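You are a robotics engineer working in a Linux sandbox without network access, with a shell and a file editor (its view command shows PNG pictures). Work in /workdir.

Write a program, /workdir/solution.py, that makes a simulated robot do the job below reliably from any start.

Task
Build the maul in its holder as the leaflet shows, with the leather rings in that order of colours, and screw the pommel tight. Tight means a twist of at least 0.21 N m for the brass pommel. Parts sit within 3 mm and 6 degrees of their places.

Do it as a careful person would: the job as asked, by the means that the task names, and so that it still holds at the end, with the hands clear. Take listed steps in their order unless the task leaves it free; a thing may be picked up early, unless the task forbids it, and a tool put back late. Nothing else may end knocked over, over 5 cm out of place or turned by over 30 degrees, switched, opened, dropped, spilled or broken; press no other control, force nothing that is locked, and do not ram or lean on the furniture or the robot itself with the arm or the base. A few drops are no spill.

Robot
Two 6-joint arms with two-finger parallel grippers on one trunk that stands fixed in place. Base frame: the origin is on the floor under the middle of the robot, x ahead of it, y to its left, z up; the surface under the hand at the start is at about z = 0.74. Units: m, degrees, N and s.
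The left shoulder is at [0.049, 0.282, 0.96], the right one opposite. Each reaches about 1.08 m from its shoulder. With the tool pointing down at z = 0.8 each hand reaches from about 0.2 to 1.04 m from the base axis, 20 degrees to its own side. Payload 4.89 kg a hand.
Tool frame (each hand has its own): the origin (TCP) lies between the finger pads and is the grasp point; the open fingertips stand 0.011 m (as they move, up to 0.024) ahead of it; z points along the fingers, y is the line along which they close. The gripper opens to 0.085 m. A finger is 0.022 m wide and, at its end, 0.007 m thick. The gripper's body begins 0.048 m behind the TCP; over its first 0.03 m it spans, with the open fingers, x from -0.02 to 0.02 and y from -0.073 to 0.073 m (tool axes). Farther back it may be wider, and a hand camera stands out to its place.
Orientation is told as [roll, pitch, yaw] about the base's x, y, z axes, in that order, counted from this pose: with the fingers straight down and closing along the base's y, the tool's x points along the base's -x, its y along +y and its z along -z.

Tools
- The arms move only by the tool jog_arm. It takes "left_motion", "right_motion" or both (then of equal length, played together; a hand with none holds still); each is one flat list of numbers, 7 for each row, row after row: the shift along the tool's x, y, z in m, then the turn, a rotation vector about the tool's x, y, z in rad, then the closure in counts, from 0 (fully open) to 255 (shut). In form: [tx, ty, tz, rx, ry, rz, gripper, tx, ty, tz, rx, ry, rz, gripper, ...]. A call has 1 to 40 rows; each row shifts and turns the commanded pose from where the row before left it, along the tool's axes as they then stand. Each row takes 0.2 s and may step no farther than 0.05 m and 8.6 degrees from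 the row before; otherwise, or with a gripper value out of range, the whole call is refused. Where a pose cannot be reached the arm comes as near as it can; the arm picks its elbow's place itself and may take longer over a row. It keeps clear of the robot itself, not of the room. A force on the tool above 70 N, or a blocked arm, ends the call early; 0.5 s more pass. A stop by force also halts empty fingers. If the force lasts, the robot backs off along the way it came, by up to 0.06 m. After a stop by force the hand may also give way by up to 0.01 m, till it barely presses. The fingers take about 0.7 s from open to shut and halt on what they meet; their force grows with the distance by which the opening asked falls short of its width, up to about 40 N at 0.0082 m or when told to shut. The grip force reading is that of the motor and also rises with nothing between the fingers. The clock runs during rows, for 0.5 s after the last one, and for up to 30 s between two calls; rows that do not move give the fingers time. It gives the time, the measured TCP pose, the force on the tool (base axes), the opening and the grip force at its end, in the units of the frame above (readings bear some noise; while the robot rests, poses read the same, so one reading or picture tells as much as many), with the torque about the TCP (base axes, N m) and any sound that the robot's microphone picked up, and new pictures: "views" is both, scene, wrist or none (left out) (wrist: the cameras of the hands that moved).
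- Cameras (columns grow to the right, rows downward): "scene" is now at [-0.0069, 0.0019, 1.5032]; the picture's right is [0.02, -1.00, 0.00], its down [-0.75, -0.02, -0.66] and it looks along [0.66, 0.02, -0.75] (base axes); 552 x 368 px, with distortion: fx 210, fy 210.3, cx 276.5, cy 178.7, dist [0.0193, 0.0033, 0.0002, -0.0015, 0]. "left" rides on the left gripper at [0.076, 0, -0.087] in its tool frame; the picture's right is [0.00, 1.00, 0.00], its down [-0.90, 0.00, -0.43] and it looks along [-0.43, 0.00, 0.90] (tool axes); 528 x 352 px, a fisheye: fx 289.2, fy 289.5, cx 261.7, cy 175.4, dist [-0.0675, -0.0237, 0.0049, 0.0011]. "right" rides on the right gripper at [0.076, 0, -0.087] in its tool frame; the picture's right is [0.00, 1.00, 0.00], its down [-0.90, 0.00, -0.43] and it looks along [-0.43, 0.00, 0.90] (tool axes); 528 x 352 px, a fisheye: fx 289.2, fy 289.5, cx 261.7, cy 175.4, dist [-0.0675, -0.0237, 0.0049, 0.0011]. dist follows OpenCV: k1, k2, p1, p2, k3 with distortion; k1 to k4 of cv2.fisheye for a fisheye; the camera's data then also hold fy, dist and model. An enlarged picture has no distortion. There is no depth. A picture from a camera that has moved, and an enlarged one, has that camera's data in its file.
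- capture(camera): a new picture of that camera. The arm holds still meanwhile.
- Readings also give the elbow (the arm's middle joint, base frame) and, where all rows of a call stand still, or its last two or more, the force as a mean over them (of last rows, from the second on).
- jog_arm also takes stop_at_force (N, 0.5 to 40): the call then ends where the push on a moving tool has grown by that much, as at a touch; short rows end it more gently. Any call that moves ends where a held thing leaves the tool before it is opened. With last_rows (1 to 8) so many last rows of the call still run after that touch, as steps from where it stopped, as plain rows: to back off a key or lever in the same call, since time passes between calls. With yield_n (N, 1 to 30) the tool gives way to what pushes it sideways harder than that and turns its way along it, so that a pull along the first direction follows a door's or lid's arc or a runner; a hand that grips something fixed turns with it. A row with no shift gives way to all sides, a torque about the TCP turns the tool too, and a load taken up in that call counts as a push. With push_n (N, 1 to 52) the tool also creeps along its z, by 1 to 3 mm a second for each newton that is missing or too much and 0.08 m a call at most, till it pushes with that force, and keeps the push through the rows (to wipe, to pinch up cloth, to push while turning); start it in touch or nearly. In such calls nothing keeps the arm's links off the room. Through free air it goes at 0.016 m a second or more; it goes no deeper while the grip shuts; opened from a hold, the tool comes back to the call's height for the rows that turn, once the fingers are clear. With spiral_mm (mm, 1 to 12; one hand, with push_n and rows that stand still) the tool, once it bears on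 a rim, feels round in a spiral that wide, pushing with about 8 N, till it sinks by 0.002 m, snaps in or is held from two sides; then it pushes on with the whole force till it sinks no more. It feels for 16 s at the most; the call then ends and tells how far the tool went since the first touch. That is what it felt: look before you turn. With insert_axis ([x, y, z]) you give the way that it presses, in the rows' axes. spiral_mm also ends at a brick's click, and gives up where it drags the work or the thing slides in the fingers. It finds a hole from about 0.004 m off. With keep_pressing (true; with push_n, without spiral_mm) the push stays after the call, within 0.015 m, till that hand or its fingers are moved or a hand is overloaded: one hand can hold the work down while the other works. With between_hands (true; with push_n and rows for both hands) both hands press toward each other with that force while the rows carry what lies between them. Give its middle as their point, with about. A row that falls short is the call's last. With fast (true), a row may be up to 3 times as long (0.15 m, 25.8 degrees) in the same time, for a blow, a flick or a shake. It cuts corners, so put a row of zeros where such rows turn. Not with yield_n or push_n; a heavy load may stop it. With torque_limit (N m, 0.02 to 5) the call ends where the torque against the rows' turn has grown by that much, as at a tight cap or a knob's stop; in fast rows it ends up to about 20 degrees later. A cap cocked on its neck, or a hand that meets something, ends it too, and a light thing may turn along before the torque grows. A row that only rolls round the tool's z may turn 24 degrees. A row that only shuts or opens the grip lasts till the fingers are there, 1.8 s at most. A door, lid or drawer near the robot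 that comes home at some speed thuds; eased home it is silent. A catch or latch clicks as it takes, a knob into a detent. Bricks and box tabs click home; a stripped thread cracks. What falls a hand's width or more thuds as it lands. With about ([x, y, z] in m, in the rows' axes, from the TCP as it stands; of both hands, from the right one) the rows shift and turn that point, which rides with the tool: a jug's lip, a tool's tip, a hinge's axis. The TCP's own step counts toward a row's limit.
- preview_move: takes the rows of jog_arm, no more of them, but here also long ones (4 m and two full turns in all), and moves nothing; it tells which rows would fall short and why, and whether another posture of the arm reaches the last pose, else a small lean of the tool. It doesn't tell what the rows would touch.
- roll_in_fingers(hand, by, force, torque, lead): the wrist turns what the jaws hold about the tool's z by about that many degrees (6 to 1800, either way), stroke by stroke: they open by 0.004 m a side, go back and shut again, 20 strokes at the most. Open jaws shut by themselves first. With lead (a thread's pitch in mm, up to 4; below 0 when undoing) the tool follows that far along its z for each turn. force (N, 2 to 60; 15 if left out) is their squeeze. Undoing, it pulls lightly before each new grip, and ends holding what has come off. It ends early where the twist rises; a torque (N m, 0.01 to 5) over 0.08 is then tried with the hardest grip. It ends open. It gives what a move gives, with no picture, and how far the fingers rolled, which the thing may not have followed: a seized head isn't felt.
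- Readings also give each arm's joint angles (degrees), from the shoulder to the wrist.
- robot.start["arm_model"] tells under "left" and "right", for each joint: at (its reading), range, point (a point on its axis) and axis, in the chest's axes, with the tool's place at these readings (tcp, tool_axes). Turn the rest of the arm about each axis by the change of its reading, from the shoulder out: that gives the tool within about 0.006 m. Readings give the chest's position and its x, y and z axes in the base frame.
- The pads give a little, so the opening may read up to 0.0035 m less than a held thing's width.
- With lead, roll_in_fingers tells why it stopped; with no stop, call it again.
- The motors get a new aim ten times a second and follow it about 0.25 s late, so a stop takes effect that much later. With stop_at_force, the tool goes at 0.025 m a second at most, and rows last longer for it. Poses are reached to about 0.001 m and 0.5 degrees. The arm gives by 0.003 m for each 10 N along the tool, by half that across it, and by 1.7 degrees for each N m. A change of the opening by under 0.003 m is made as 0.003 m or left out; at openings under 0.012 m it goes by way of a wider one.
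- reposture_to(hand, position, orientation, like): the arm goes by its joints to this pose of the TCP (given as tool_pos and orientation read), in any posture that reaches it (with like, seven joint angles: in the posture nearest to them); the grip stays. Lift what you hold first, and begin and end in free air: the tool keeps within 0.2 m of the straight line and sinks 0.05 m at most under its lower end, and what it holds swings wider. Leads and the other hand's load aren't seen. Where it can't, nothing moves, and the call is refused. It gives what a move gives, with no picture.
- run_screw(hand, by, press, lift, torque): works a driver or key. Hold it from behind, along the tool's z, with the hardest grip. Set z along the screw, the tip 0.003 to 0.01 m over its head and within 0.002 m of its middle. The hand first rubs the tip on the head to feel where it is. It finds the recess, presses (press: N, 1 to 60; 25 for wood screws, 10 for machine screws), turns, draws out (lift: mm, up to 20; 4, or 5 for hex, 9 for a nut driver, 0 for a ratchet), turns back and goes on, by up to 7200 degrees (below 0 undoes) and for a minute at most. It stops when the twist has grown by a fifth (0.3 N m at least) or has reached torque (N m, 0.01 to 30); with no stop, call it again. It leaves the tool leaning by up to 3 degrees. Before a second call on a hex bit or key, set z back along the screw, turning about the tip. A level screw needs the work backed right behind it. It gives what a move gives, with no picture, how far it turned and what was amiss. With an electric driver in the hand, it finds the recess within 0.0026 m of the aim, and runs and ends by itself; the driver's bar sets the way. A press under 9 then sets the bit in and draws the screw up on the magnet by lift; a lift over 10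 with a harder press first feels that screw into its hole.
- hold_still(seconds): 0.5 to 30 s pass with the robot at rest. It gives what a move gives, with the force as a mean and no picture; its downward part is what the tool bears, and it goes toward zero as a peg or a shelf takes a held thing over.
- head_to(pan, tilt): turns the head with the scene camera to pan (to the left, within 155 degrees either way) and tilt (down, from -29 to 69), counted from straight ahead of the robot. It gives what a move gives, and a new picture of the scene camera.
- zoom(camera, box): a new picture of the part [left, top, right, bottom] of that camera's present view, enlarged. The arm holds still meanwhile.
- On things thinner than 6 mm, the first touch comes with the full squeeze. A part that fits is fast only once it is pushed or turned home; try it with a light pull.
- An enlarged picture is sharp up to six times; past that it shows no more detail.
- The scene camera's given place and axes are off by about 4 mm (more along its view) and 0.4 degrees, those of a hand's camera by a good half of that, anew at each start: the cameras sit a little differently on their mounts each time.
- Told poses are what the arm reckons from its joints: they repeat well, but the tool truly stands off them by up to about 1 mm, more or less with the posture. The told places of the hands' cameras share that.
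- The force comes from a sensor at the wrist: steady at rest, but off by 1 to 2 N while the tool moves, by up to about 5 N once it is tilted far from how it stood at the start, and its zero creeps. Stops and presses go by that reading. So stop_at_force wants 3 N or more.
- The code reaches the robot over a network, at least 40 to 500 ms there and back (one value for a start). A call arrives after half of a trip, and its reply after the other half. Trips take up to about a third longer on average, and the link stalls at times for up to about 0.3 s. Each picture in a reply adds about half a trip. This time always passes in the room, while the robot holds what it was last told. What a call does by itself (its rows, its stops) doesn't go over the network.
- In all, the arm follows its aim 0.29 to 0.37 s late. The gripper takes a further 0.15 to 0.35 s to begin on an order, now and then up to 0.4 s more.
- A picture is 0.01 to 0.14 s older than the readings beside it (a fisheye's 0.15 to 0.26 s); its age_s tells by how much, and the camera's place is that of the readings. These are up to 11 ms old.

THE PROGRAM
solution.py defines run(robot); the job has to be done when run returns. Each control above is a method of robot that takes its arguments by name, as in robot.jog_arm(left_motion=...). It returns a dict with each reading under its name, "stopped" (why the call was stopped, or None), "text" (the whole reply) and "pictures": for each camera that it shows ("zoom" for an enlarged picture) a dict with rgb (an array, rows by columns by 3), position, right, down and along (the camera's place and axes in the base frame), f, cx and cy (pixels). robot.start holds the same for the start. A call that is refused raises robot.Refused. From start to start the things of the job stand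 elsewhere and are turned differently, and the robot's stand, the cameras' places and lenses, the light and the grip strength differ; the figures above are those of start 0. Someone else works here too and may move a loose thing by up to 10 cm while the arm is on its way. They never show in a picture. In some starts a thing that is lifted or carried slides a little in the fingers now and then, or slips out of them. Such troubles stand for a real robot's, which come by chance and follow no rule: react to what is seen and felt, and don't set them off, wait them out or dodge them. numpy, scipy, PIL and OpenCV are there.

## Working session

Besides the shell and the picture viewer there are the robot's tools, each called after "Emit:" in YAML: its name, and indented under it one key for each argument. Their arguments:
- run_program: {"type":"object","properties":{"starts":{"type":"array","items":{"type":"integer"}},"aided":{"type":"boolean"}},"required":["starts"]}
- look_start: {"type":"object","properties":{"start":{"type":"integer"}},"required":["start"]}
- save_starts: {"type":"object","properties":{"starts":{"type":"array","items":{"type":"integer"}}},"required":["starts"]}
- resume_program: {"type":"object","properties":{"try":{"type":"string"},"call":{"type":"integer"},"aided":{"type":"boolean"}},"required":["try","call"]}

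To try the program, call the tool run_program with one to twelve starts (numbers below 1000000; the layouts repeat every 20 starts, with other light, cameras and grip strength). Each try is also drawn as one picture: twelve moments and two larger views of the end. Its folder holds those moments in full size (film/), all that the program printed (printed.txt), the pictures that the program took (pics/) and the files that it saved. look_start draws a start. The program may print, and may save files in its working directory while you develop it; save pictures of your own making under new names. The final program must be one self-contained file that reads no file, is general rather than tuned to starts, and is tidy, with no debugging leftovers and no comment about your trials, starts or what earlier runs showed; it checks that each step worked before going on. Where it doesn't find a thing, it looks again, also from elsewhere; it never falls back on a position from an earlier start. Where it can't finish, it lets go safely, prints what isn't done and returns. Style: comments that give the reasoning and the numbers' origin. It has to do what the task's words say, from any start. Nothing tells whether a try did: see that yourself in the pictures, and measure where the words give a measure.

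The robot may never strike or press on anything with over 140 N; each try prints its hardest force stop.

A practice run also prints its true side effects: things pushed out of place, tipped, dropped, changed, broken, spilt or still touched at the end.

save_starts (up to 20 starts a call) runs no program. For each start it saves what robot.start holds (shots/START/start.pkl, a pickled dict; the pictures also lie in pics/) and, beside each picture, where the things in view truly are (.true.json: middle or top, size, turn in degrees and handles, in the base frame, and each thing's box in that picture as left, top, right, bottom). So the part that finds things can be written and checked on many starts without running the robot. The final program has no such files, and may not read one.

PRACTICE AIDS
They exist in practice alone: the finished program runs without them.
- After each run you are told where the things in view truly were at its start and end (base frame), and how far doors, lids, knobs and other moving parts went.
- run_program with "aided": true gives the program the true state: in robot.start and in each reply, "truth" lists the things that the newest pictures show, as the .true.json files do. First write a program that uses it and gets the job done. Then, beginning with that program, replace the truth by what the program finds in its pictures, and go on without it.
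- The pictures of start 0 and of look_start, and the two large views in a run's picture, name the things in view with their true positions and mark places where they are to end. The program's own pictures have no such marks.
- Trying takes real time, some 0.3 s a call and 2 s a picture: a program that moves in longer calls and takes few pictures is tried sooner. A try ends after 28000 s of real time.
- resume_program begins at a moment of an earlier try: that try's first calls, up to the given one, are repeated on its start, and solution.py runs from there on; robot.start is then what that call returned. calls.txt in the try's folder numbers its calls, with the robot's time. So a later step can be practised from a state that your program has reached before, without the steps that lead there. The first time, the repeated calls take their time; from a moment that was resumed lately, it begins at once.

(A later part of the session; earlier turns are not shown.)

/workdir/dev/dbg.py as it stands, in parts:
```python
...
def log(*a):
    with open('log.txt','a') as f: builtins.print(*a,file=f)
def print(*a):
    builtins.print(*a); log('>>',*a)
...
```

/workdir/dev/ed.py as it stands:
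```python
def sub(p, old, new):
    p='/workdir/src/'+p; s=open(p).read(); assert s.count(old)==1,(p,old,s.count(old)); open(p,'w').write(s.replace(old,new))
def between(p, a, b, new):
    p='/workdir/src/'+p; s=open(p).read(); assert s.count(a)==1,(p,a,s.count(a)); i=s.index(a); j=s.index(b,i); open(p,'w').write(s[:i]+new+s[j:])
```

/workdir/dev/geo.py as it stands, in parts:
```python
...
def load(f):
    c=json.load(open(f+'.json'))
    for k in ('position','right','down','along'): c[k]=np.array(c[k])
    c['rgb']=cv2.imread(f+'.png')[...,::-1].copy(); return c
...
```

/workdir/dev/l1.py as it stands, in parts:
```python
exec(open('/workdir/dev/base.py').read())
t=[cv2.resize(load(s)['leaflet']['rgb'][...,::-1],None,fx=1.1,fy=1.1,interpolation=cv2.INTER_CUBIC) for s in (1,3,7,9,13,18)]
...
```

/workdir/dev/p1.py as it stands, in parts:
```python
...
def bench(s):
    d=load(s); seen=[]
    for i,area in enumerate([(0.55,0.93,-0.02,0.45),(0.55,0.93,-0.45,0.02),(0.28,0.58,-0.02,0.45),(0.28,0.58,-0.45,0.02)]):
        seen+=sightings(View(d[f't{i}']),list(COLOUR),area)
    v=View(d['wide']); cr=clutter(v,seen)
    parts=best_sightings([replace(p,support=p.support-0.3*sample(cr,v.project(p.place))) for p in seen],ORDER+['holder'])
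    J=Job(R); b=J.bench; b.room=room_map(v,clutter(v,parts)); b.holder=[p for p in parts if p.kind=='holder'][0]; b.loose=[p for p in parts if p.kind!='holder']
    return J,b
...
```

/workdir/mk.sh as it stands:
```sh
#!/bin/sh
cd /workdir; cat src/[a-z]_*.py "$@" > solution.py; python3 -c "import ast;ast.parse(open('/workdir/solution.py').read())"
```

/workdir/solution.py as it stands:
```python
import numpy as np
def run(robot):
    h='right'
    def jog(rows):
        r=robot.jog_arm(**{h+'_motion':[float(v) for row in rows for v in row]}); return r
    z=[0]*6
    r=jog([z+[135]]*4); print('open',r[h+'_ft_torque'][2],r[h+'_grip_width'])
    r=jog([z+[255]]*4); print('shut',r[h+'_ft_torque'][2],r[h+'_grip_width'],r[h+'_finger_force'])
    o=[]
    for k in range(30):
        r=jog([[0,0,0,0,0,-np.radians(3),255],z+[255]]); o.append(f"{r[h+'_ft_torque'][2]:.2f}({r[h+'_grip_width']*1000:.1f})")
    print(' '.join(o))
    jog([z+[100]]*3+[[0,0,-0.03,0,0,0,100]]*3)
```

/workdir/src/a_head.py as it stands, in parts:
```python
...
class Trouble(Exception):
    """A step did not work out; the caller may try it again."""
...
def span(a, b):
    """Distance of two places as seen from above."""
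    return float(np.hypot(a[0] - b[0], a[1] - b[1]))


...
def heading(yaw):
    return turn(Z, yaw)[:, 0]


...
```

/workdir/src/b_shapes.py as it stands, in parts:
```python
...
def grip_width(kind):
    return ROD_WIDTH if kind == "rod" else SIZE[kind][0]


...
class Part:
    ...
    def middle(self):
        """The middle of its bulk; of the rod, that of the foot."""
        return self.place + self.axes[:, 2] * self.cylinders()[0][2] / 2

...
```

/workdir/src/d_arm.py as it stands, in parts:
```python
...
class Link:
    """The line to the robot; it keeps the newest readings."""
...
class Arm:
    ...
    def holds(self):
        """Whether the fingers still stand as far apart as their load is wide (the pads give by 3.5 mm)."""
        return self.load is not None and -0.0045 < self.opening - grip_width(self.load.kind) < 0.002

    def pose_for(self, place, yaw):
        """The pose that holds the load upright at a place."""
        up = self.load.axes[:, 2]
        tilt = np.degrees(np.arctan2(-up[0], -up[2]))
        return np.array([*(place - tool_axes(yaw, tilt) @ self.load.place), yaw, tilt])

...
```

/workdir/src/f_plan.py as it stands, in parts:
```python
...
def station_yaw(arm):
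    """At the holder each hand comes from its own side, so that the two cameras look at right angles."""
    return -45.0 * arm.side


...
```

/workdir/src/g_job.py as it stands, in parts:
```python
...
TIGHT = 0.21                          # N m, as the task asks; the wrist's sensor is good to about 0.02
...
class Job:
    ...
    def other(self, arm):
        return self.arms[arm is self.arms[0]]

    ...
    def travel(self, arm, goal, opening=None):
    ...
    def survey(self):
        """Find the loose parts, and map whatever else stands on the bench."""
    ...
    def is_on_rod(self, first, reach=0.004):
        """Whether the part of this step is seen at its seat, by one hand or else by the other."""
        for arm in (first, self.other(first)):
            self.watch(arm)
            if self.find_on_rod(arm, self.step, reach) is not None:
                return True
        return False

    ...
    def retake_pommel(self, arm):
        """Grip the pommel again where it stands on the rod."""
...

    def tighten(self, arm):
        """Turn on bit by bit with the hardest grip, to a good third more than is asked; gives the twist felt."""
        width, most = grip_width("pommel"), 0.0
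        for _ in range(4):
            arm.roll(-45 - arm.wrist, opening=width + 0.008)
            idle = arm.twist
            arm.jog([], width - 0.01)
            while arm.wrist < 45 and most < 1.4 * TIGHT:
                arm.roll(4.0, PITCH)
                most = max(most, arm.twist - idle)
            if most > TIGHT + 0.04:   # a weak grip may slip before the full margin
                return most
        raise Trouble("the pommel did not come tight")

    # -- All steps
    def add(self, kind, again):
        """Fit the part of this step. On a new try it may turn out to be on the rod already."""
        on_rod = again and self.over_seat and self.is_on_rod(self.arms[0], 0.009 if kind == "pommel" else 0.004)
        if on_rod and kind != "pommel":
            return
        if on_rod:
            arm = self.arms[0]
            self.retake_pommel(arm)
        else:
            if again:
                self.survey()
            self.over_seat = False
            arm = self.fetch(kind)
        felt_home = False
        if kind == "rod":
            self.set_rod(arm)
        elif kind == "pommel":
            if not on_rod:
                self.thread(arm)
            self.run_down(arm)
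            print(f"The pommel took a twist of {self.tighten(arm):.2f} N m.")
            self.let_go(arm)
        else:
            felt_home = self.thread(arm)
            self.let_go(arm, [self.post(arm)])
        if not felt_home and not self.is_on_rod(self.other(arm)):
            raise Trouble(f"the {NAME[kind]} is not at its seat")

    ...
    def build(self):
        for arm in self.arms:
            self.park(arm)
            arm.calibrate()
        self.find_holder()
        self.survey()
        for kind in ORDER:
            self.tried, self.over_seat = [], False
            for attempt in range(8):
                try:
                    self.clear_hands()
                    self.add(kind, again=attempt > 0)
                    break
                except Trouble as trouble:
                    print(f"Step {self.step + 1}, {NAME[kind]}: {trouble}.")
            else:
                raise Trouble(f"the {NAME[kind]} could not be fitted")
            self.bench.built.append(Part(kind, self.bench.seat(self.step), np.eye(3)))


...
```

Emit:
resume_program:
  try: "018_start14"
  call: 248

```text
start 14: the program ran to its end; ended at 609 s after 33 calls; force stops 0; side effects: none; picture: runs/019_start14/film.png
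truly, at the start (base frame, m): core rod middle [0.727, 0.113, 0.84], turned 156.0 degrees; maul head middle [0.713, 0.269, 0.771], turned -58.0 degrees; brass ferrule middle [0.552, -0.09, 0.746], turned -152.0 degrees; leather ring middle [0.58, 0.313, 0.745], turned -66.0 degrees; leather ring middle [0.441, 0.302, 0.745], turned 89.0 degrees; leather ring middle [0.501, 0.085, 0.745], turned 159.0 degrees; leather ring middle [0.574, 0.031, 0.745], turned -172.0 degrees; leather ring middle [0.477, -0.024, 0.745], turned -108.0 degrees; leather ring middle [0.497, 0.297, 0.745], turned 78.0 degrees; leather ring middle [0.545, -0.187, 0.745], turned 110.0 degrees; leather ring middle [0.42, 0.042, 0.745], turned 144.0 degrees; leather ring middle [0.419, 0.194, 0.745], turned -55.0 degrees; brass pommel middle [0.63, -0.04, 0.752], turned -146.0 degrees; pony jaw middle [0.508, -0.289, 0.831], turned -90.0 degrees; silver concho middle [0.655, 0.432, 0.762], turned 90.0 degrees; leather rosette middle [0.655, 0.494, 0.759], turned -90.0 degrees
truly, at the end (base frame, m): core rod middle [0.6, 0.13, 0.852], turned 152.0 degrees; maul head middle [0.601, 0.13, 0.796], turned -26.0 degrees; brass ferrule middle [0.6, 0.13, 0.833], turned -149.0 degrees; leather ring middle [0.6, 0.13, 0.844], turned -64.0 degrees; leather ring middle [0.6, 0.13, 0.866], turned 94.0 degrees; leather ring middle [0.6, 0.13, 0.91], turned 118.0 degrees; leather ring middle [0.6, 0.13, 0.899], turned 161.0 degrees; leather ring middle [0.6, 0.13, 0.888], turned -111.0 degrees; leather ring middle [0.599, 0.13, 0.877], turned 86.0 degrees; leather ring middle [0.6, 0.13, 0.921], turned -171.0 degrees; leather ring middle [0.601, 0.13, 0.855], turned 146.0 degrees; leather ring middle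 [0.6, 0.13, 0.932], turned -51.0 degrees; brass pommel middle [0.6, 0.13, 0.95], turned -118.0 degrees; silver concho middle [0.655, 0.432, 0.762], turned 90.0 degrees; maul leaflet middle [0.875, 0.103, 0.873], turned -89.0 degrees; leather rosette middle [0.655, 0.494, 0.759], turned -90.0 degrees
open 0.01 0.04
shut 0.02 0.0312 26.4
-0.03(31.2) -0.16(31.7) -0.16(31.7) -0.12(31.7) -0.10(31.7) -0.08(31.2) -0.05(31.2) 0.03(30.7) -0.12(30.4) -0.22(30.4) -0.25(30.7) -0.23(30.7) -0.21(30.7) -0.15(30.7) -0.13(30.7) -0.09(30.7) -0.08(30.7) -0.10(30.7) -0.04(30.7) -0.07(30.7) -0.08(30.7) -0.04(30.7) -0.03(30.7) -0.02(30.7) -0.03(30.7) -0.02(30.7) -0.03(30.7) -0.01(30.7) -0.01(30.7) -0.02(30.7)
```

```bash
cd /workdir; grep -n "took a twist" -B1 runs/018_start2/log.txt | cut -c1-50; sed -i 's/range(30)/range(24)/' solution.py
```

```text
351-#251 622.6 jog_ l [599.2  79.5 964.6] [0.0, -0
352:>> The pommel took a twist of 0.30 N m.
```

Emit:
resume_program:
  try: "018_start15"
  call: 205

```text
start 15: the program ran to its end; ended at 531 s after 27 calls; force stops 0; side effects: none; picture: runs/020_start15/film.png
truly, at the start (base frame, m): core rod middle [0.521, -0.052, 0.84], turned -8.0 degrees; maul head middle [0.758, 0.213, 0.771], turned 79.0 degrees; brass ferrule middle [0.587, -0.254, 0.746], turned 155.0 degrees; leather ring middle [0.394, -0.061, 0.745], turned 54.0 degrees; leather ring middle [0.438, 0.182, 0.745], turned 21.0 degrees; leather ring middle [0.681, 0.026, 0.745], turned -40.0 degrees; leather ring middle [0.548, 0.104, 0.745], turned -67.0 degrees; leather ring middle [0.518, -0.285, 0.745], turned 24.0 degrees; leather ring middle [0.632, 0.126, 0.745], turned 174.0 degrees; leather ring middle [0.644, -0.135, 0.745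], turned -167.0 degrees; leather ring middle [0.467, -0.168, 0.745], turned 53.0 degrees; leather ring middle [0.49, 0.038, 0.745], turned 122.0 degrees; brass pommel middle [0.57, -0.164, 0.752], turned -141.0 degrees; pony jaw middle [0.508, -0.439, 0.831], turned -90.0 degrees; silver concho middle [0.655, 0.282, 0.762], turned 90.0 degrees; pony jaw middle [0.43, -0.439, 0.831], turned -90.0 degrees
truly, at the end (base frame, m): core rod middle [0.6, -0.02, 0.852], turned -28.0 degrees; maul head middle [0.6, -0.02, 0.796], turned 36.0 degrees; brass ferrule middle [0.6, -0.02, 0.833], turned -83.0 degrees; leather ring middle [0.6, -0.02, 0.844], turned 57.0 degrees; leather ring middle [0.6, -0.02, 0.855], turned 24.0 degrees; leather ring middle [0.6, -0.02, 0.921], turned -28.0 degrees; leather ring middle [0.6, -0.02, 0.899], turned -62.0 degrees; leather ring middle [0.6, -0.02, 0.888], turned 29.0 degrees; leather ring middle [0.6, -0.02, 0.877], turned 178.0 degrees; leather ring middle [0.6, -0.02, 0.91], turned -178.0 degrees; leather ring middle [0.6, -0.02, 0.866], turned 117.0 degrees; leather ring middle [0.601, -0.02, 0.932], turned 127.0 degrees; brass pommel middle [0.6, -0.02, 0.95], turned -95.0 degrees; maul leaflet middle [0.844, -0.078, 0.873], turned -86.0 degrees; silver concho middle [0.655, 0.282, 0.762], turned 90.0 degrees; leather rosette middle [0.655, 0.344, 0.759], turned -90.0 degrees
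open 0.0 0.0405
shut 0.0 0.0308 25.4
-0.02(30.8) -0.13(30.4) -0.15(30.4) -0.13(30.4) -0.13(30.4) -0.17(30.4) -0.07(30.8) -0.14(30.8) -0.05(30.8) -0.05(30.8) -0.06(30.8) -0.03(30.8) -0.03(30.8) -0.05(30.8) -0.03(30.8) -0.04(30.8) -0.03(30.8) -0.04(30.8) -0.04(30.8) -0.04(30.8) -0.05(30.8) -0.04(30.8) -0.03(30.8) -0.04(30.8)
```

```bash
cd /workdir; cat > solution.py <<'E'
import numpy as np
def run(robot):
    h='right'
    def jog(rows,**k):
        return robot.jog_arm(**{h+'_motion':[float(v) for row in rows for v in row]},**k)
    def tr(r):
        d={}
        for x in r.get('truth',[]):
            if x['name'] in('brass pommel','core rod'): d[x['name'][:4]]=x
        return d
    def show(r):
        d=tr(r); return f"{r[h+'_orientation'][2]:.0f}|"+'/'.join(f"{[v for k,v in x.items() if 'turn' in k or 'yaw' in k][0]:.1f}" for x in d.values())+f":{r[h+'_ft_torque'][2]:.2f}({r[h+'_grip_width']*1000:.1f},{r[h+'_finger_force']:.0f})"
    z=[0]*6
    r=jog([z+[189]],views='scene'); print(tr(r)); print(show(r))
    r=jog([z+[189]]*10,views='scene'); print(show(r))
    r=jog([z+[135]]*4,views='scene'); print('open',show(r))
    r=jog([z+[255]]*4,views='scene'); print('shut',show(r))
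    for sign,n in ((-1,12),(1,36),(-1,24)):
        o=[]
        for k in range(n):
            o.append(show(jog([[0,0,0,0,0,sign*np.radians(3),255],z+[255]],views='scene')))
        print(sign,' '.join(o))
    jog([z+[100]]*3+[[0,0,-0.03,0,0,0,100]]*3)
E
```

```text
(no output)
```

Emit:
resume_program:
  try: "018_start15"
  call: 205
  aided: true

```text
start 15: the program ran to its end; ended at 593 s after 77 calls; force stops 0; side effects: none; picture: runs/021_start15/film.png
truly, at the start (base frame, m): core rod middle [0.521, -0.052, 0.84], turned -8.0 degrees; maul head middle [0.758, 0.213, 0.771], turned 79.0 degrees; brass ferrule middle [0.587, -0.254, 0.746], turned 155.0 degrees; leather ring middle [0.394, -0.061, 0.745], turned 54.0 degrees; leather ring middle [0.438, 0.182, 0.745], turned 21.0 degrees; leather ring middle [0.681, 0.026, 0.745], turned -40.0 degrees; leather ring middle [0.548, 0.104, 0.745], turned -67.0 degrees; leather ring middle [0.518, -0.285, 0.745], turned 24.0 degrees; leather ring middle [0.632, 0.126, 0.745], turned 174.0 degrees; leather ring middle [0.644, -0.135, 0.745], turned -167.0 degrees; leather ring middle [0.467, -0.168, 0.745], turned 53.0 degrees; leather ring middle [0.49, 0.038, 0.745], turned 122.0 degrees; brass pommel middle [0.57, -0.164, 0.752], turned -141.0 degrees; pony jaw middle [0.508, -0.439, 0.831], turned -90.0 degrees; silver concho middle [0.655, 0.282, 0.762], turned 90.0 degrees; pony jaw middle [0.43, -0.439, 0.831], turned -90.0 degrees
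truly, at the end (base frame, m): maul head middle [0.6, -0.02, 0.796], turned 36.0 degrees; brass ferrule middle [0.6, -0.02, 0.833], turned -84.0 degrees; leather ring middle [0.6, -0.02, 0.844], turned 57.0 degrees; leather ring middle [0.6, -0.02, 0.855], turned 24.0 degrees; leather ring middle [0.6, -0.02, 0.921], turned -32.0 degrees; leather ring middle [0.6, -0.02, 0.899], turned -65.0 degrees; leather ring middle [0.6, -0.02, 0.888], turned 26.0 degrees; leather ring middle [0.6, -0.02, 0.877], turned 176.0 degrees; leather ring middle [0.6, -0.02, 0.91], turned 179.0 degrees; leather ring middle [0.6, -0.02, 0.866], turned 116.0 degrees; leather ring middle [0.6, -0.02, 0.932], turned 122.0 degrees; brass pommel middle [0.6, -0.02, 0.95], turned -136.0 degrees; maul leaflet middle [0.844, -0.078, 0.873], turned -86.0 degrees; silver concho middle [0.655, 0.282, 0.762], turned 90.0 degrees; leather rosette middle [0.655, 0.344, 0.759], turned -90.0 degrees; dome stud middle [0.655, 0.4, 0.762], turned 90.0 degrees
{'bras': {'name': 'brass pommel', 'centre': [0.6, -0.02, 0.95], 'size': [0.032, 0.032, 0.024], 'yaw': -164.0, 'tilt': 0, 'foot_top_z': [0.938, 0.962]}}
30|-164.0:0.12(30.4,21)
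30|-164.0:0.07(30.4,21)
open 30|-164.0:0.00(40.5,0)
shut 30|-164.0:0.00(30.4,26)
-1 33|-161.0:-0.05(30.4,26) 36|-159.0:-0.17(30.4,26) 39|-157.0:-0.17(30.4,26) 42|-154.0:-0.16(30.4,25) 45|-151.0:-0.13(30.4,26) 48|-148.0:-0.11(30.4,26) 51|-145.0:-0.08(30.4,25) 54|-142.0:-0.08(30.4,26) 57|-139.0:-0.06(30.4,26) 60|-136.0:-0.09(30.4,26) 63|-133.0:-0.09(30.4,26) 66|-130.0:-0.04(30.4,26)
1 64|-132.0:0.04(30.4,26) 60|-135.0:0.04(30.4,26) 57|-138.0:0.06(30.4,25) 54|-141.0:0.08(30.4,26) 51|-144.0:0.07(30.4,26) 48|-147.0:0.08(30.4,26) 46|-150.0:0.10(30.4,25) 43|-153.0:0.12(30.4,25) 40|-156.0:0.15(30.4,26) 37|-158.0:0.17(30.4,26) 34|-161.0:0.18(30.4,26) 31|-164.0:0.24(30.4,26) 28|-167.0:0.26(30.4,26) 25|-169.0:0.28(30.8,26) 22|-171.0:0.25(30.8,26) 19|-172.0:0.24(31.3,26) 15|-172.0:0.21(31.3,25) 12|-173.0:0.21(31.3,26) 10|-173.0:0.20(31.5,26) 6|-173.0:0.18(31.5,26) 4|-174.0:0.12(31.5,26) 0|-174.0:0.12(31.3,26) -3|-174.0:0.06(31.3,26) -6|-174.0:-0.01(30.8,26) -8|-174.0:0.21(30.4,26) -11|-175.0:0.26(30.8,26) -14|-175.0:0.26(30.8,26) -17|-176.0:0.22(31.3,26) -20|-176.0:0.22(31.3,26) -24|-177.0:0.18(31.5,26) -26|-177.0:0.19(31.5,26) -30|-177.0:0.15(31.5,26) -33|-177.0:0.13(31.3,26) -36|-177.0:0.08(31.3,26) -39|-177.0:0.02(30.8,26) -42|-177.0:0.13(30.4,26)
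-1 -39|-175.0:-0.04(30.4,26) -36|-172.0:-0.24(30.4,26) -33|-171.0:-0.24(30.8,26) -30|-170.0:-0.25(31.3,26) -27|-170.0:-0.21(31.3,26) -24|-169.0:-0.18(31.3,26) -21|-168.0:-0.20(31.5,26) -18|-168.0:-0.15(31.5,26) -15|-167.0:-0.10(31.5,25) -12|-167.0:-0.09(31.5,26) -9|-167.0:-0.07(31.3,26) -6|-167.0:-0.02(30.8,26) -3|-167.0:-0.04(30.4,25) -0|-166.0:-0.24(30.4,25) 3|-164.0:-0.27(30.8,26) 6|-161.0:-0.25(30.8,26) 9|-157.0:-0.22(30.8,26) 12|-154.0:-0.14(30.8,26) 15|-151.0:-0.14(30.8,26) 18|-148.0:-0.13(30.8,26) 21|-145.0:-0.10(30.8,26) 24|-142.0:-0.08(30.8,25) 27|-139.0:-0.07(30.8,25) 30|-136.0:-0.06(30.8,26)
```

```bash
cd /workdir; cat > solution.py <<'E'
import numpy as np
def run(robot):
    h='right'
    def jog(rows,**k):
        return robot.jog_arm(**{h+'_motion':[float(v) for row in rows for v in row]},**k)
    def show(r):
        d=[x for x in r.get('truth',[]) if x['name']=='brass pommel']
        return f"{r[h+'_orientation'][2]:.0f}|"+(f"{d[0]['yaw']:.0f}" if d else '')+f":{r[h+'_ft_torque'][2]:.2f}({r[h+'_grip_width']*1000:.1f},{r[h+'_finger_force']:.0f})"+(r['stopped'] or '')[:60]
    z=[0]*6
    def roll(d,step,g,**k):
        n=int(round(abs(d)/step)); return jog([[0,0,0,0,0,np.radians(d/n),g]]*n,**k)
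    def back(d):
        jog([z+[135]]*3); roll(-d,22,135); return jog([z+[255]]*4,views='scene')
    def loosen():
        # back to about the same state
        pass
    print('start',show(back(60)))
    for name,d,step in (('slow',120,3),('slow',120,3),('mid',120,10),('mid',120,10),('fast',120,20),('fast',120,20),('fast',120,20)):
        r=roll(d,step,255,views='scene'); print(name,show(r),show(back(d)))
    r=robot.roll_in_fingers(hand=h,by=360,force=60,torque=0.6,lead=0.01); print(r['text'].split('\n')[0][:200], r['stopped'], [l for l in r['text'].split('\n') if 'roll' in l])
    print(show(jog([z+[135]],views='scene')))
    r=jog([z+[255]]*4); o=[]
    for k in range(5):
        o.append(show(jog([z+[255]]*5)))
    print(o); print(r['text'])
    jog([z+[100]]*3+[[0,0,-0.03,0,0,0,100]]*3)
E
```

```text
(no output)
```

Emit:
resume_program:
  try: "018_start15"
  call: 205
  aided: true

```text
start 15: the program ran to its end; ended at 609 s after 40 calls; force stops 0; side effects: none; picture: runs/022_start15/film.png
truly, at the start (base frame, m): core rod middle [0.521, -0.052, 0.84], turned -8.0 degrees; maul head middle [0.758, 0.213, 0.771], turned 79.0 degrees; brass ferrule middle [0.587, -0.254, 0.746], turned 155.0 degrees; leather ring middle [0.394, -0.061, 0.745], turned 54.0 degrees; leather ring middle [0.438, 0.182, 0.745], turned 21.0 degrees; leather ring middle [0.681, 0.026, 0.745], turned -40.0 degrees; leather ring middle [0.548, 0.104, 0.745], turned -67.0 degrees; leather ring middle [0.518, -0.285, 0.745], turned 24.0 degrees; leather ring middle [0.632, 0.126, 0.745], turned 174.0 degrees; leather ring middle [0.644, -0.135, 0.745], turned -167.0 degrees; leather ring middle [0.467, -0.168, 0.745], turned 53.0 degrees;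 leather ring middle [0.49, 0.038, 0.745], turned 122.0 degrees; brass pommel middle [0.57, -0.164, 0.752], turned -141.0 degrees; pony jaw middle [0.508, -0.439, 0.831], turned -90.0 degrees; silver concho middle [0.655, 0.282, 0.762], turned 90.0 degrees; pony jaw middle [0.43, -0.439, 0.831], turned -90.0 degrees
truly, at the end (base frame, m): maul head middle [0.6, -0.02, 0.796], turned 29.0 degrees; brass ferrule middle [0.6, -0.02, 0.833], turned -92.0 degrees; leather ring middle [0.6, -0.02, 0.844], turned 49.0 degrees; leather ring middle [0.599, -0.02, 0.855], turned 16.0 degrees; leather ring middle [0.6, -0.02, 0.921], turned -51.0 degrees; leather ring middle [0.6, -0.02, 0.899], turned -80.0 degrees; leather ring middle [0.599, -0.02, 0.888], turned 13.0 degrees; leather ring middle [0.6, -0.02, 0.877], turned 165.0 degrees; leather ring middle [0.6, -0.02, 0.91], turned 161.0 degrees; leather ring middle [0.6, -0.02, 0.866], turned 106.0 degrees; leather ring middle [0.6, -0.02, 0.932], turned 100.0 degrees; brass pommel middle [0.6, -0.02, 0.95], turned 177.0 degrees; maul leaflet middle [0.844, -0.078, 0.873], turned -86.0 degrees; silver concho middle [0.655, 0.282, 0.762], turned 90.0 degrees; leather rosette middle [0.655, 0.344, 0.759], turned -90.0 degrees
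start 90|-164:0.01(30.8,26)
slow -30|-174:0.13(31.3,26) 90|-174:0.01(31.3,26)
slow -30|-177:0.14(31.5,26) 90|-177:0.01(31.5,26)
mid -29|-178:0.18(31.5,26) 90|-178:0.00(31.5,26)
mid -30|-178:0.14(31.5,26) 90|-178:0.01(31.5,26)
fast -29|180:0.21(31.5,26) 90|180:0.01(31.5,25)
fast -29|179:0.19(31.5,26) 90|179:0.00(31.5,26)
fast -29|179:0.22(31.5,26) 90|179:0.02(31.5,26)
time_s: 594.8 None ['fingers rolled: 360.0']
-90|177:-0.01(40.0,0)
['-90|177:-0.01(31.5,26)', '-90|177:0.00(31.5,25)', '-90|177:0.01(31.5,26)', '-90|177:-0.01(31.5,26)', '-90|177:0.00(31.5,26)']
time_s: 598.1
left_tool_pos: [0.5153, 0.0641, 0.981]
left_orientation: [-0.1, -35.9, -45.0]
left_wrist_force: [-0.3, -0.7, 0.9]
left_mean force: [-0.33, -0.56, 0.87]
left_ft_torque: [0.13, -0.01, 0.02]
left_grip_width: 0.0752
left_finger_force: 0.1
left_joint angles: [17.9, 5.3, 0.0, 126.3, 164.4, 74.4, -22.5]
left_elbow: [0.095, 0.4009, 1.383]
right_tool_pos: [0.5999, -0.0199, 0.965]
right_orientation: [-0.3, -0.1, -89.8]
right_wrist_force: [-0.4, 0.4, -0.4]
right_mean force: [-0.11, 0.2, -0.41]
right_ft_torque: [-0.06, -0.01, 0.0]
right_grip_width: 0.0315
right_finger_force: 25.7
right_joint angles: [25.0, 26.6, 0.0, 83.1, 109.5, 90.0, 114.8]
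right_elbow: [0.2301, -0.3329, 1.3398]
right joints allow a turn about the tool's z of: [60.0, -290.0]
chest position: [-0.0, 0.0001, 0.9599]
chest axes: [[1.0, 0.0, 0.0], [0.0, 1.0, 0.0], [0.0, 0.0, 1.0]]
head pan, tilt: [0.0, 50.0]
```

```bash
cd /workdir; grep -n "took a twist" -B1 runs/018_start12/log.txt | cut -c1-100; grep -A1 -e "-- tighten" runs/018_start12/log.txt | cut -c1-100; cat > solution.py <<'E'
import numpy as np
def run(robot):
    h='left'
    def jog(rows,**k):
        return robot.jog_arm(**{h+'_motion':[float(v) for row in rows for v in row]},**k)
    def show(r):
        d=[x for x in r.get('truth',[]) if x['name']=='brass pommel']
        return f"{r[h+'_orientation'][2]:.0f}|"+(f"{d[0]['yaw']:.0f}" if d else '')+f":{r[h+'_ft_torque'][2]:.2f}({r[h+'_grip_width']*1000:.1f},{r[h+'_finger_force']:.0f})"+(r['stopped'] or '')[:60]+''.join(l for l in r['text'].split('\n') if 'heard' in l)
    z=[0]*6
    def roll(d,step,g,**k):
        n=int(round(abs(d)/step)); return jog([[0,0,0,0,0,np.radians(d/n),g]]*n,**k)
    def back(d):
        jog([z+[135]]*3); roll(-d,22,135); return jog([z+[255]]*4,views='scene')
    r=back(60); print('start',show(r)); y0=r[h+'_orientation'][2]
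    for name,d,step,lim in (('lim.35',160,4,0.35),('lim.45',160,4,0.45),('lim.45',160,4,0.45),('slow',160,4,3),('mid',160,10,3),('fast',160,20,3),('fast',160,20,3)):
        r=roll(d,step,255,views='scene',torque_limit=lim); t=(y0-r[h+'_orientation'][2])%360
        print(name,show(r),show(back(max(t,22))))
    o=[]
    for k in range(30):
        o.append(show(jog([[0,0,0,0,0,-np.radians(3),255],z+[255]],views='scene')))
    print(' '.join(o))
    jog([z+[100]]*3+[[0,0,-0.03,0,0,0,100]]*3)
E
```

```text
282-#217 570.6 jog_ l [600.2 130.9 964.7] [-0.2, 0.1, -32.7] F [0.7, 0.4, 0.3] T [-0.06, 0.04, 0.36]
283:>> The pommel took a twist of 0.34 N m.
-- tighten left
#200 547.0 jog_ l [600.4 130.8 964.7] [0.0, 0.4, 30.5] F [0.4, 0.1, 0.4] T [-0.04, 0.06, 0.02] w 0.0
```

Emit:
resume_program:
  try: "018_start12"
  call: 201
  aided: true

```text
start 12: the program crashed; ended at 561 s after 6 calls; force stops 0; side effects: none; picture: runs/023_start12/film.png
truly, at the start (base frame, m): core rod middle [0.435, -0.149, 0.84], turned -125.0 degrees; maul head middle [0.514, 0.37, 0.771], turned -75.0 degrees; brass ferrule middle [0.572, -0.113, 0.746], turned 161.0 degrees; leather ring middle [0.724, -0.034, 0.745], turned 114.0 degrees; leather ring middle [0.444, 0.051, 0.745], turned 33.0 degrees; leather ring middle [0.445, 0.149, 0.745], turned -98.0 degrees; leather ring middle [0.513, 0.07, 0.745], turned -38.0 degrees; leather ring middle [0.63, -0.005, 0.745], turned 87.0 degrees; leather ring middle [0.501, 0.213, 0.745], turned 40.0 degrees; leather ring middle [0.369, 0.004, 0.745], turned -61.0 degrees; leather ring middle [0.59, 0.269, 0.745], turned -44.0 degrees; leather ring middle [0.672, 0.367, 0.745], turned -126.0 degrees; brass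 pommel middle [0.717, 0.182, 0.752], turned -111.0 degrees; pony jaw middle [0.508, -0.289, 0.831], turned -90.0 degrees; pony jaw middle [0.43, -0.289, 0.831], turned -90.0 degrees; silver concho middle [0.655, 0.432, 0.762], turned 90.0 degrees
truly, at the end (base frame, m): core rod middle [0.6, 0.13, 0.852], turned -91.0 degrees; maul head middle [0.6, 0.13, 0.796], turned -77.0 degrees; brass ferrule middle [0.6, 0.13, 0.833], turned 160.0 degrees; leather ring middle [0.6, 0.13, 0.932], turned -174.0 degrees; leather ring middle [0.6, 0.13, 0.91], turned 29.0 degrees; leather ring middle [0.6, 0.13, 0.866], turned -100.0 degrees; leather ring middle [0.6, 0.13, 0.899], turned -40.0 degrees; leather ring middle [0.601, 0.13, 0.888], turned 85.0 degrees; leather ring middle [0.6, 0.13, 0.877], turned 38.0 degrees; leather ring middle [0.6, 0.13, 0.921], turned -64.0 degrees; leather ring middle [0.6, 0.13, 0.855], turned -46.0 degrees; leather ring middle [0.6, 0.13, 0.844], turned 127.0 degrees; brass pommel middle [0.6, 0.13, 0.95], turned -152.0 degrees; maul leaflet middle [0.865, 0.144, 0.873], turned -89.0 degrees; silver concho middle [0.655, 0.432, 0.762], turned 90.0 degrees; pony jaw middle [0.508, -0.289, 0.831], turned -90.0 degrees
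start 91|-122:0.02(31.7,44)
Traceback (most recent call last):
  File "solution.py", line 17, in run
    print(name,show(r),show(back(max(t,22))))
                            ~~~~^^^^^^^^^^^
  File "solution.py", line 13, in back
    jog([z+[135]]*3); roll(-d,22,135); return jog([z+[255]]*4,views='scene')
                      ~~~~^^^^^^^^^^^
  File "solution.py", line 11, in roll
    n=int(round(abs(d)/step)); return jog([[0,0,0,0,0,np.radians(d/n),g]]*n,**k)
                                      ~~~^^^^^^^^^^^^^^^^^^^^^^^^^^^^^^^^^^^^^^^
  File "solution.py", line 5, in jog
    return robot.jog_arm(**{h+'_motion':[float(v) for row in rows for v in row]},**k)
           ~~~~~~~~~~~~~^^^^^^^^^^^^^^^^^^^^^^^^^^^^^^^^^^^^^^^^^^^^^^^^^^^^^^^^^^^^^
Refused: row 1 steps farther than a row can; nothing moved
```

```bash
cd /workdir; sed -i 's/n=int(round(abs(d)\/step))/n=int(np.ceil(abs(d)\/step))/' solution.py
```

```text
(no output)
```

Emit:
resume_program:
  try: "018_start12"
  call: 201
  aided: true

```text
start 12: the program ran to its end; ended at 671 s after 62 calls; force stops 0; side effects: none; picture: runs/024_start12/film.png
truly, at the start (base frame, m): core rod middle [0.435, -0.149, 0.84], turned -125.0 degrees; maul head middle [0.514, 0.37, 0.771], turned -75.0 degrees; brass ferrule middle [0.572, -0.113, 0.746], turned 161.0 degrees; leather ring middle [0.724, -0.034, 0.745], turned 114.0 degrees; leather ring middle [0.444, 0.051, 0.745], turned 33.0 degrees; leather ring middle [0.445, 0.149, 0.745], turned -98.0 degrees; leather ring middle [0.513, 0.07, 0.745], turned -38.0 degrees; leather ring middle [0.63, -0.005, 0.745], turned 87.0 degrees; leather ring middle [0.501, 0.213, 0.745], turned 40.0 degrees; leather ring middle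 [0.369, 0.004, 0.745], turned -61.0 degrees; leather ring middle [0.59, 0.269, 0.745], turned -44.0 degrees; leather ring middle [0.672, 0.367, 0.745], turned -126.0 degrees; brass pommel middle [0.717, 0.182, 0.752], turned -111.0 degrees; pony jaw middle [0.508, -0.289, 0.831], turned -90.0 degrees; pony jaw middle [0.43, -0.289, 0.831], turned -90.0 degrees; silver concho middle [0.655, 0.432, 0.762], turned 90.0 degrees
truly, at the end (base frame, m): maul head middle [0.6, 0.13, 0.796], turned -73.0 degrees; brass ferrule middle [0.6, 0.13, 0.833], turned 165.0 degrees; leather ring middle [0.6, 0.13, 0.932], turned -159.0 degrees; leather ring middle [0.6, 0.129, 0.91], turned 42.0 degrees; leather ring middle [0.6, 0.13, 0.866], turned -92.0 degrees; leather ring middle [0.599, 0.13, 0.899], turned -28.0 degrees; leather ring middle [0.6, 0.13, 0.888], turned 96.0 degrees; leather ring middle [0.6, 0.13, 0.877], turned 47.0 degrees; leather ring middle [0.6, 0.13, 0.921], turned -50.0 degrees; leather ring middle [0.6, 0.13, 0.855], turned -39.0 degrees; leather ring middle [0.6, 0.13, 0.844], turned 133.0 degrees; brass pommel middle [0.6, 0.13, 0.95], turned -154.0 degrees; maul leaflet middle [0.865, 0.144, 0.873], turned -89.0 degrees; pony jaw middle [0.508, -0.289, 0.831], turned -90.0 degrees; pony jaw middle [0.43, -0.289, 0.831], turned -90.0 degrees; silver concho middle [0.655, 0.432, 0.762], turned 90.0 degrees
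start 91|-122:0.02(31.7,44)
lim.35 60|-152:-0.05(31.7,43)stopped in row 9 (left hand): the torque grew by the amount  91|-152:0.01(31.7,44)
lim.45 82|-161:-0.03(31.7,44)stopped in row 3 (left hand): the torque grew by the amount  104|-161:0.02(31.2,44)
lim.45 92|-163:-0.04(30.4,44)stopped in row 4 (left hand): the torque grew by the amount  160|-162:-0.01(31.2,44)
slow 1|175:0.56(31.2,44) 90|175:0.02(31.7,44)
mid -69|172:0.43(31.7,44) 90|172:0.01(31.2,44)
fast -69|170:0.46(31.7,44) 90|170:0.01(31.2,44)
fast -69|168:0.55(31.7,44) 90|168:0.00(30.7,44)
92|171:-0.04(30.7,44) 95|173:-0.08(30.7,44) 98|173:-0.25(30.4,44) 101|175:-0.42(30.4,43) 104|176:-0.55(30.7,44) 106|178:-0.51(30.7,44) 110|180:-0.45(31.2,44) 113|-179:-0.49(31.2,44) 116|-177:-0.40(31.2,44) 119|-175:-0.39(31.2,44) 122|-174:-0.34(31.7,43) 125|-173:-0.33(31.7,44) 128|-171:-0.31(31.7,43) 131|-170:-0.39(31.7,44) 134|-169:-0.33(31.7,44) 137|-168:-0.27(31.7,44) 140|-167:-0.17(31.2,45) 143|-166:-0.16(31.2,44) 146|-165:-0.08(30.7,44) 149|-165:-0.16(30.4,44) 152|-164:-0.29(30.4,44) 155|-160:-0.26(30.4,43) 158|-158:-0.23(30.4,44) 160|-156:-0.22(30.4,44) 160|-155:-0.12(30.4,44) 161|-155:-0.11(30.4,44) 161|-155:-0.11(30.4,44) 161|-154:-0.11(30.4,44) 161|-154:-0.07(30.4,43) 162|-154:-0.08(30.4,44)
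```

```bash
cd /workdir; cat > /tmp/e.py <<'E'
import sys; sys.path.insert(0,'/workdir/dev')
from ed import *
between('g_job.py','    def tighten(self, arm):','    # -- All steps','''    def tighten(self, arm):
        """Turn on bit by bit with the hardest grip; gives the twist that the pommel was twice felt to bear.

        A single reading can be a third higher than the twist that stays, so the aim is nearly twice
        what is asked. A weak grip slips before that, but each flat that passes its pads adds a little.
        """
        for _ in range(3):
            arm.roll(-90 - arm.wrist, opening=grip_width("pommel") + 0.008)
            idle = arm.twist
            arm.jog([], 0.0)
            idle, felt = (idle + arm.twist) / 2, [0.0, 0.0]
            while arm.holds() and arm.wrist < 90 and felt[-2] < 1.9 * TIGHT and len(felt) < 60:
                arm.roll(4.0)
                felt = sorted([*felt, arm.twist - idle])
            if felt[-2] > TIGHT + 0.03:
                return felt[-2]
        raise Trouble("the pommel did not come tight")

''')
sub('g_job.py','''    def add(self, kind, again):
        """Fit the part of this step. On a new try it may turn out to be on the rod already."""
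        on_rod = again and self.over_seat and self.is_on_rod(self.arms[0], 0.009 if kind == "pommel" else 0.004)
        if on_rod and kind != "pommel":
            return
        if on_rod:
            arm = self.arms[0]
            self.retake_pommel(arm)
        else:
            if again:
                self.survey()
''','''    def add(self, kind, attempt):
        """Fit the part of this step. On a new attempt it may turn out to be on the rod already."""
        arm = self.arms[attempt % 2]          # by turns, as one hand may see better or grip harder
        on_rod = self.over_seat and self.is_on_rod(self.other(arm), 0.009 if kind == "pommel" else 0.004)
        if on_rod and kind != "pommel":
            return
        if on_rod:
            self.retake_pommel(arm)
        else:
            if attempt:
                self.survey()
''')
sub('g_job.py','self.add(kind, again=attempt > 0)','self.add(kind, attempt)')
E
python3 /tmp/e.py; ./mk.sh dev/dbg.py; for s in 2 4 8 13 14; do echo == $s;  cat runs/018_start$s/log.txt | awk '/^>> Step/{p=1} /^-- thread/{p=0} p' | awk '!/fit/ || $4>0.6' | grep -v "^#\|seen " | cut -c1-120 | head -24; done
```

```text
== 2
>> Step 2, head: the left arm fell short: stopped in row 3 (left hand): the held thing left the tool; the commanded pose
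-- survey
-- take head
   fit052 head sup 0.70 at [459.49  52.04 739.1 ] d [ 1.81 -0.54 -0.9 ] rot [0. 0. 0.]
   fit053 head sup 0.91 at [458.73  52.38 739.5 ] d [-0.55 -0.44 -0.5 ] rot [0. 0. 0.]
>> Step 8, blue ring: the left arm fell short: stopped in row 10 (left hand): the held thing left the tool; the commande
-- survey
-- take blue
   fit090 blue sup 0.95 at [524.42  -8.9  739.18] d [ 0.27  1.12 -0.82] rot [0. 0. 0.]
   fit091 blue sup 0.98 at [524.67  -8.9  739.45] d [ 0.97  0.2  -0.55] rot [0. 0. 0.]
>> Step 13, pommel: the left arm fell short: stopped in row 3 (left hand): the held thing left the tool; the commanded p
-- survey
-- take pommel
   fit122 pommel sup 0.95 at [556.82 201.07 741.4 ] d [-0.42 -0.42  1.4 ] rot [0. 0. 0.]
   fit123 pommel sup 0.95 at [556.94 200.92 740.21] d [-0.03  0.42  0.21] rot [0. 0. 0.]
== 4
>> Step 11, brown ring: the brown ring is no longer where it was seen.
-- survey
-- take brown
   fit106 brown sup 0.94 at [457.33 142.89 739.35] d [ 3.49 -0.13 -0.65] rot [0. 0. 0.]
   fit107 brown sup 0.83 at [458.14 143.   739.05] d [ 1.07  0.11 -0.95] rot [0. 0. 0.]
>> Step 13, pommel: the left arm fell short: stopped in row 13 (left hand): the held thing left the tool; the commanded 
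-- survey
-- take pommel
   fit125 pommel sup 0.91 at [ 524.97 -132.93  756.34] d [-0.14  1.63  0.34] rot [0.  0.  3.8]
   fit126 pommel sup 0.93 at [ 524.97 -132.93  756.34] d [ -0.14   1.64 -11.66] rot [0.  0.  3.8]
   fit127 pommel sup 0.91 at [ 524.98 -132.92  756.32] d [-0.54  4.75  0.32] rot [  0.     0.   -11.19]
   fit128 pommel sup 0.92 at [ 524.97 -132.93  756.35] d [ -0.55   4.74 -11.65] rot [  0.    0.  -11.2]
   fit129 pommel sup 0.65 at [ 524.72 -133.5   756.72] d [-2.    7.06  0.72] rot [  0.     0.   -23.74]
   fit171 pommel sup 0.92 at [ 524.98 -132.91  756.3 ] d [-0.54 -1.46  0.3 ] rot [ 0.    0.   18.79]
   fit173 pommel sup 0.93 at [ 525.79 -133.14  758.31] d [ 0.72 -0.31  2.31] rot [0.   0.   0.05]
   fit174 pommel sup 0.94 at [ 525.69 -133.62  756.71] d [ 0.14 -0.47  0.71] rot [0.  0.  0.1]
-- set_down right
-- take pommel
   fit175 pommel sup 0.94 at [ 540.75 -118.78  741.26] d [0.63 1.6  1.26] rot [0. 0. 0.]
   fit176 pommel sup 0.94 at [ 540.62 -119.06  740.55] d [-0.62 -0.42  0.55] rot [0. 0. 0.]
== 8
>> Step 5, brown ring: the left arm fell short: stopped in row 10 (left hand): the held thing left the tool; the command
-- survey
-- take brown
   fit041 brown sup 0.90 at [612.57  87.51 739.65] d [ 0.19 -2.16 -0.35] rot [0. 0. 0.]
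   fit042 brown sup 0.98 at [612.22  87.36 739.92] d [-0.26 -0.45 -0.08] rot [0. 0. 0.]
== 13
>> Step 6, brown ring: the left arm fell short: stopped in row 5 (left hand): the held thing left the tool; the commande
-- survey
-- take brown
   fit048 brown sup 0.95 at [552.29 -47.68 738.88] d [ 1.92  0.91 -1.12] rot [0. 0. 0.]
   fit049 brown sup 0.98 at [552.48 -47.41 739.31] d [ 0.87 -0.43 -0.69] rot [0. 0. 0.]
== 14
>> Step 2, head: the left arm fell short: stopped in row 3 (left hand): the held thing left the tool; the commanded pose
-- survey
-- take head
   fit027 head sup 0.74 at [711.98 268.   739.85] d [-2.3  -0.62 -0.15] rot [0. 0. 0.]
   fit028 head sup 0.93 at [712.33 268.44 740.61] d [0.39 0.3  0.61] rot [0. 0. 0.]
>> Step 6, brown ring: the brown ring is no longer where it was seen.
-- survey
-- take brown
   fit080 brown sup 0.89 at [489.52 365.19 740.39] d [-0.53 -3.42  0.39] rot [0. 0. 0.]
   fit081 brown sup 0.97 at [489.97 365.88 740.55] d [0.2  0.94 0.55] rot [0. 0. 0.]
```

```bash
cd /workdir; cat > dev/drop.py <<'E'

# ---- test drops (development only)
DROP_KINDS=set(os.environ.get('K','').split()) or KINDS_TO_DROP
_dropped=set(); _rng=[None]; _truth=[[]]
_call2=Link.call
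def _c2(self,tool,**kw):
    r=_call2(self,tool,**kw)
    if tool=='zoom' and kw['camera']=='scene' and r.get('truth'): _truth[0]=_truth[0]+r['truth']
    return r
Link.call=_c2
_survey=Job.survey
def _s2(self):
    _truth[0]=[]; _survey(self)
    kind=ORDER[self.step]; w=round(SIZE[kind][0]*1000); out=set()
    for x in _truth[0]:
        if x['name'] in('core rod','maul head','brass ferrule','brass pommel','leather ring') and (x.get('tilt',0)>2 or x['foot_top_z'][0]>0.742 and span(x['centre'],self.tip)>0.003 or (kind in x['name'] or round(x['size'][0]*1000)==w) and span(x['centre'],self.tip)>0.003):
            out.add(f"{x['name']} {x['centre']} {x['size']} tilt {x.get('tilt')} yaw {x.get('yaw')} z {x['foot_top_z']}")
    log('   TRUTH',*out); log('   LOOSE',*[f'{p.middle[:2]*1000} {p.support:.2f}' for p in self.bench.loose if p.kind==kind])
Job.survey=_s2
def _dropper(name):
    f=getattr(Job,name)
    def g(self,arm):
        if self.step not in _dropped and arm.load.kind in DROP_KINDS:
            _dropped.add(self.step)
            if _rng[0] is None: _rng[0]=np.random.default_rng(SEED+int(self.link.robot.start['left_tool_pos'][1]*1e4))
            rng=_rng[0]; a=station_yaw(arm)+180+rng.uniform(-90,90)
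            if arm.load.kind=='rod': at=self.bench.holder.place+heading(a)*rng.uniform(0.02,0.07)+Z*0.04
            else: at=self.tip+Z*ABOVE_TIP+heading(a)*rng.uniform(*RANGE)
            self.travel(arm,arm.pose_for(at,station_yaw(arm)))
            log('DROP',arm.load.kind,'off',(at-self.tip)[:2]*1000); arm.jog([],arm.opening+0.012)
            raise Trouble('test drop')
        return f(self,arm)
    setattr(Job,name,g)
_dropper('thread'); _dropper('set_rod')
E
cat > dev/mkdrop.sh <<'E'
#!/bin/sh
# kinds seed lo hi
echo "KINDS_TO_DROP='$1'.split(); SEED=$2; RANGE=($3,$4)" > /tmp/par.py
/workdir/mk.sh dev/dbg.py /tmp/par.py dev/drop.py
E
chmod +x dev/mkdrop.sh; dev/mkdrop.sh "ferrule black brown red blue pommel" 1 0.01 0.07
```

```text
(no output)
```

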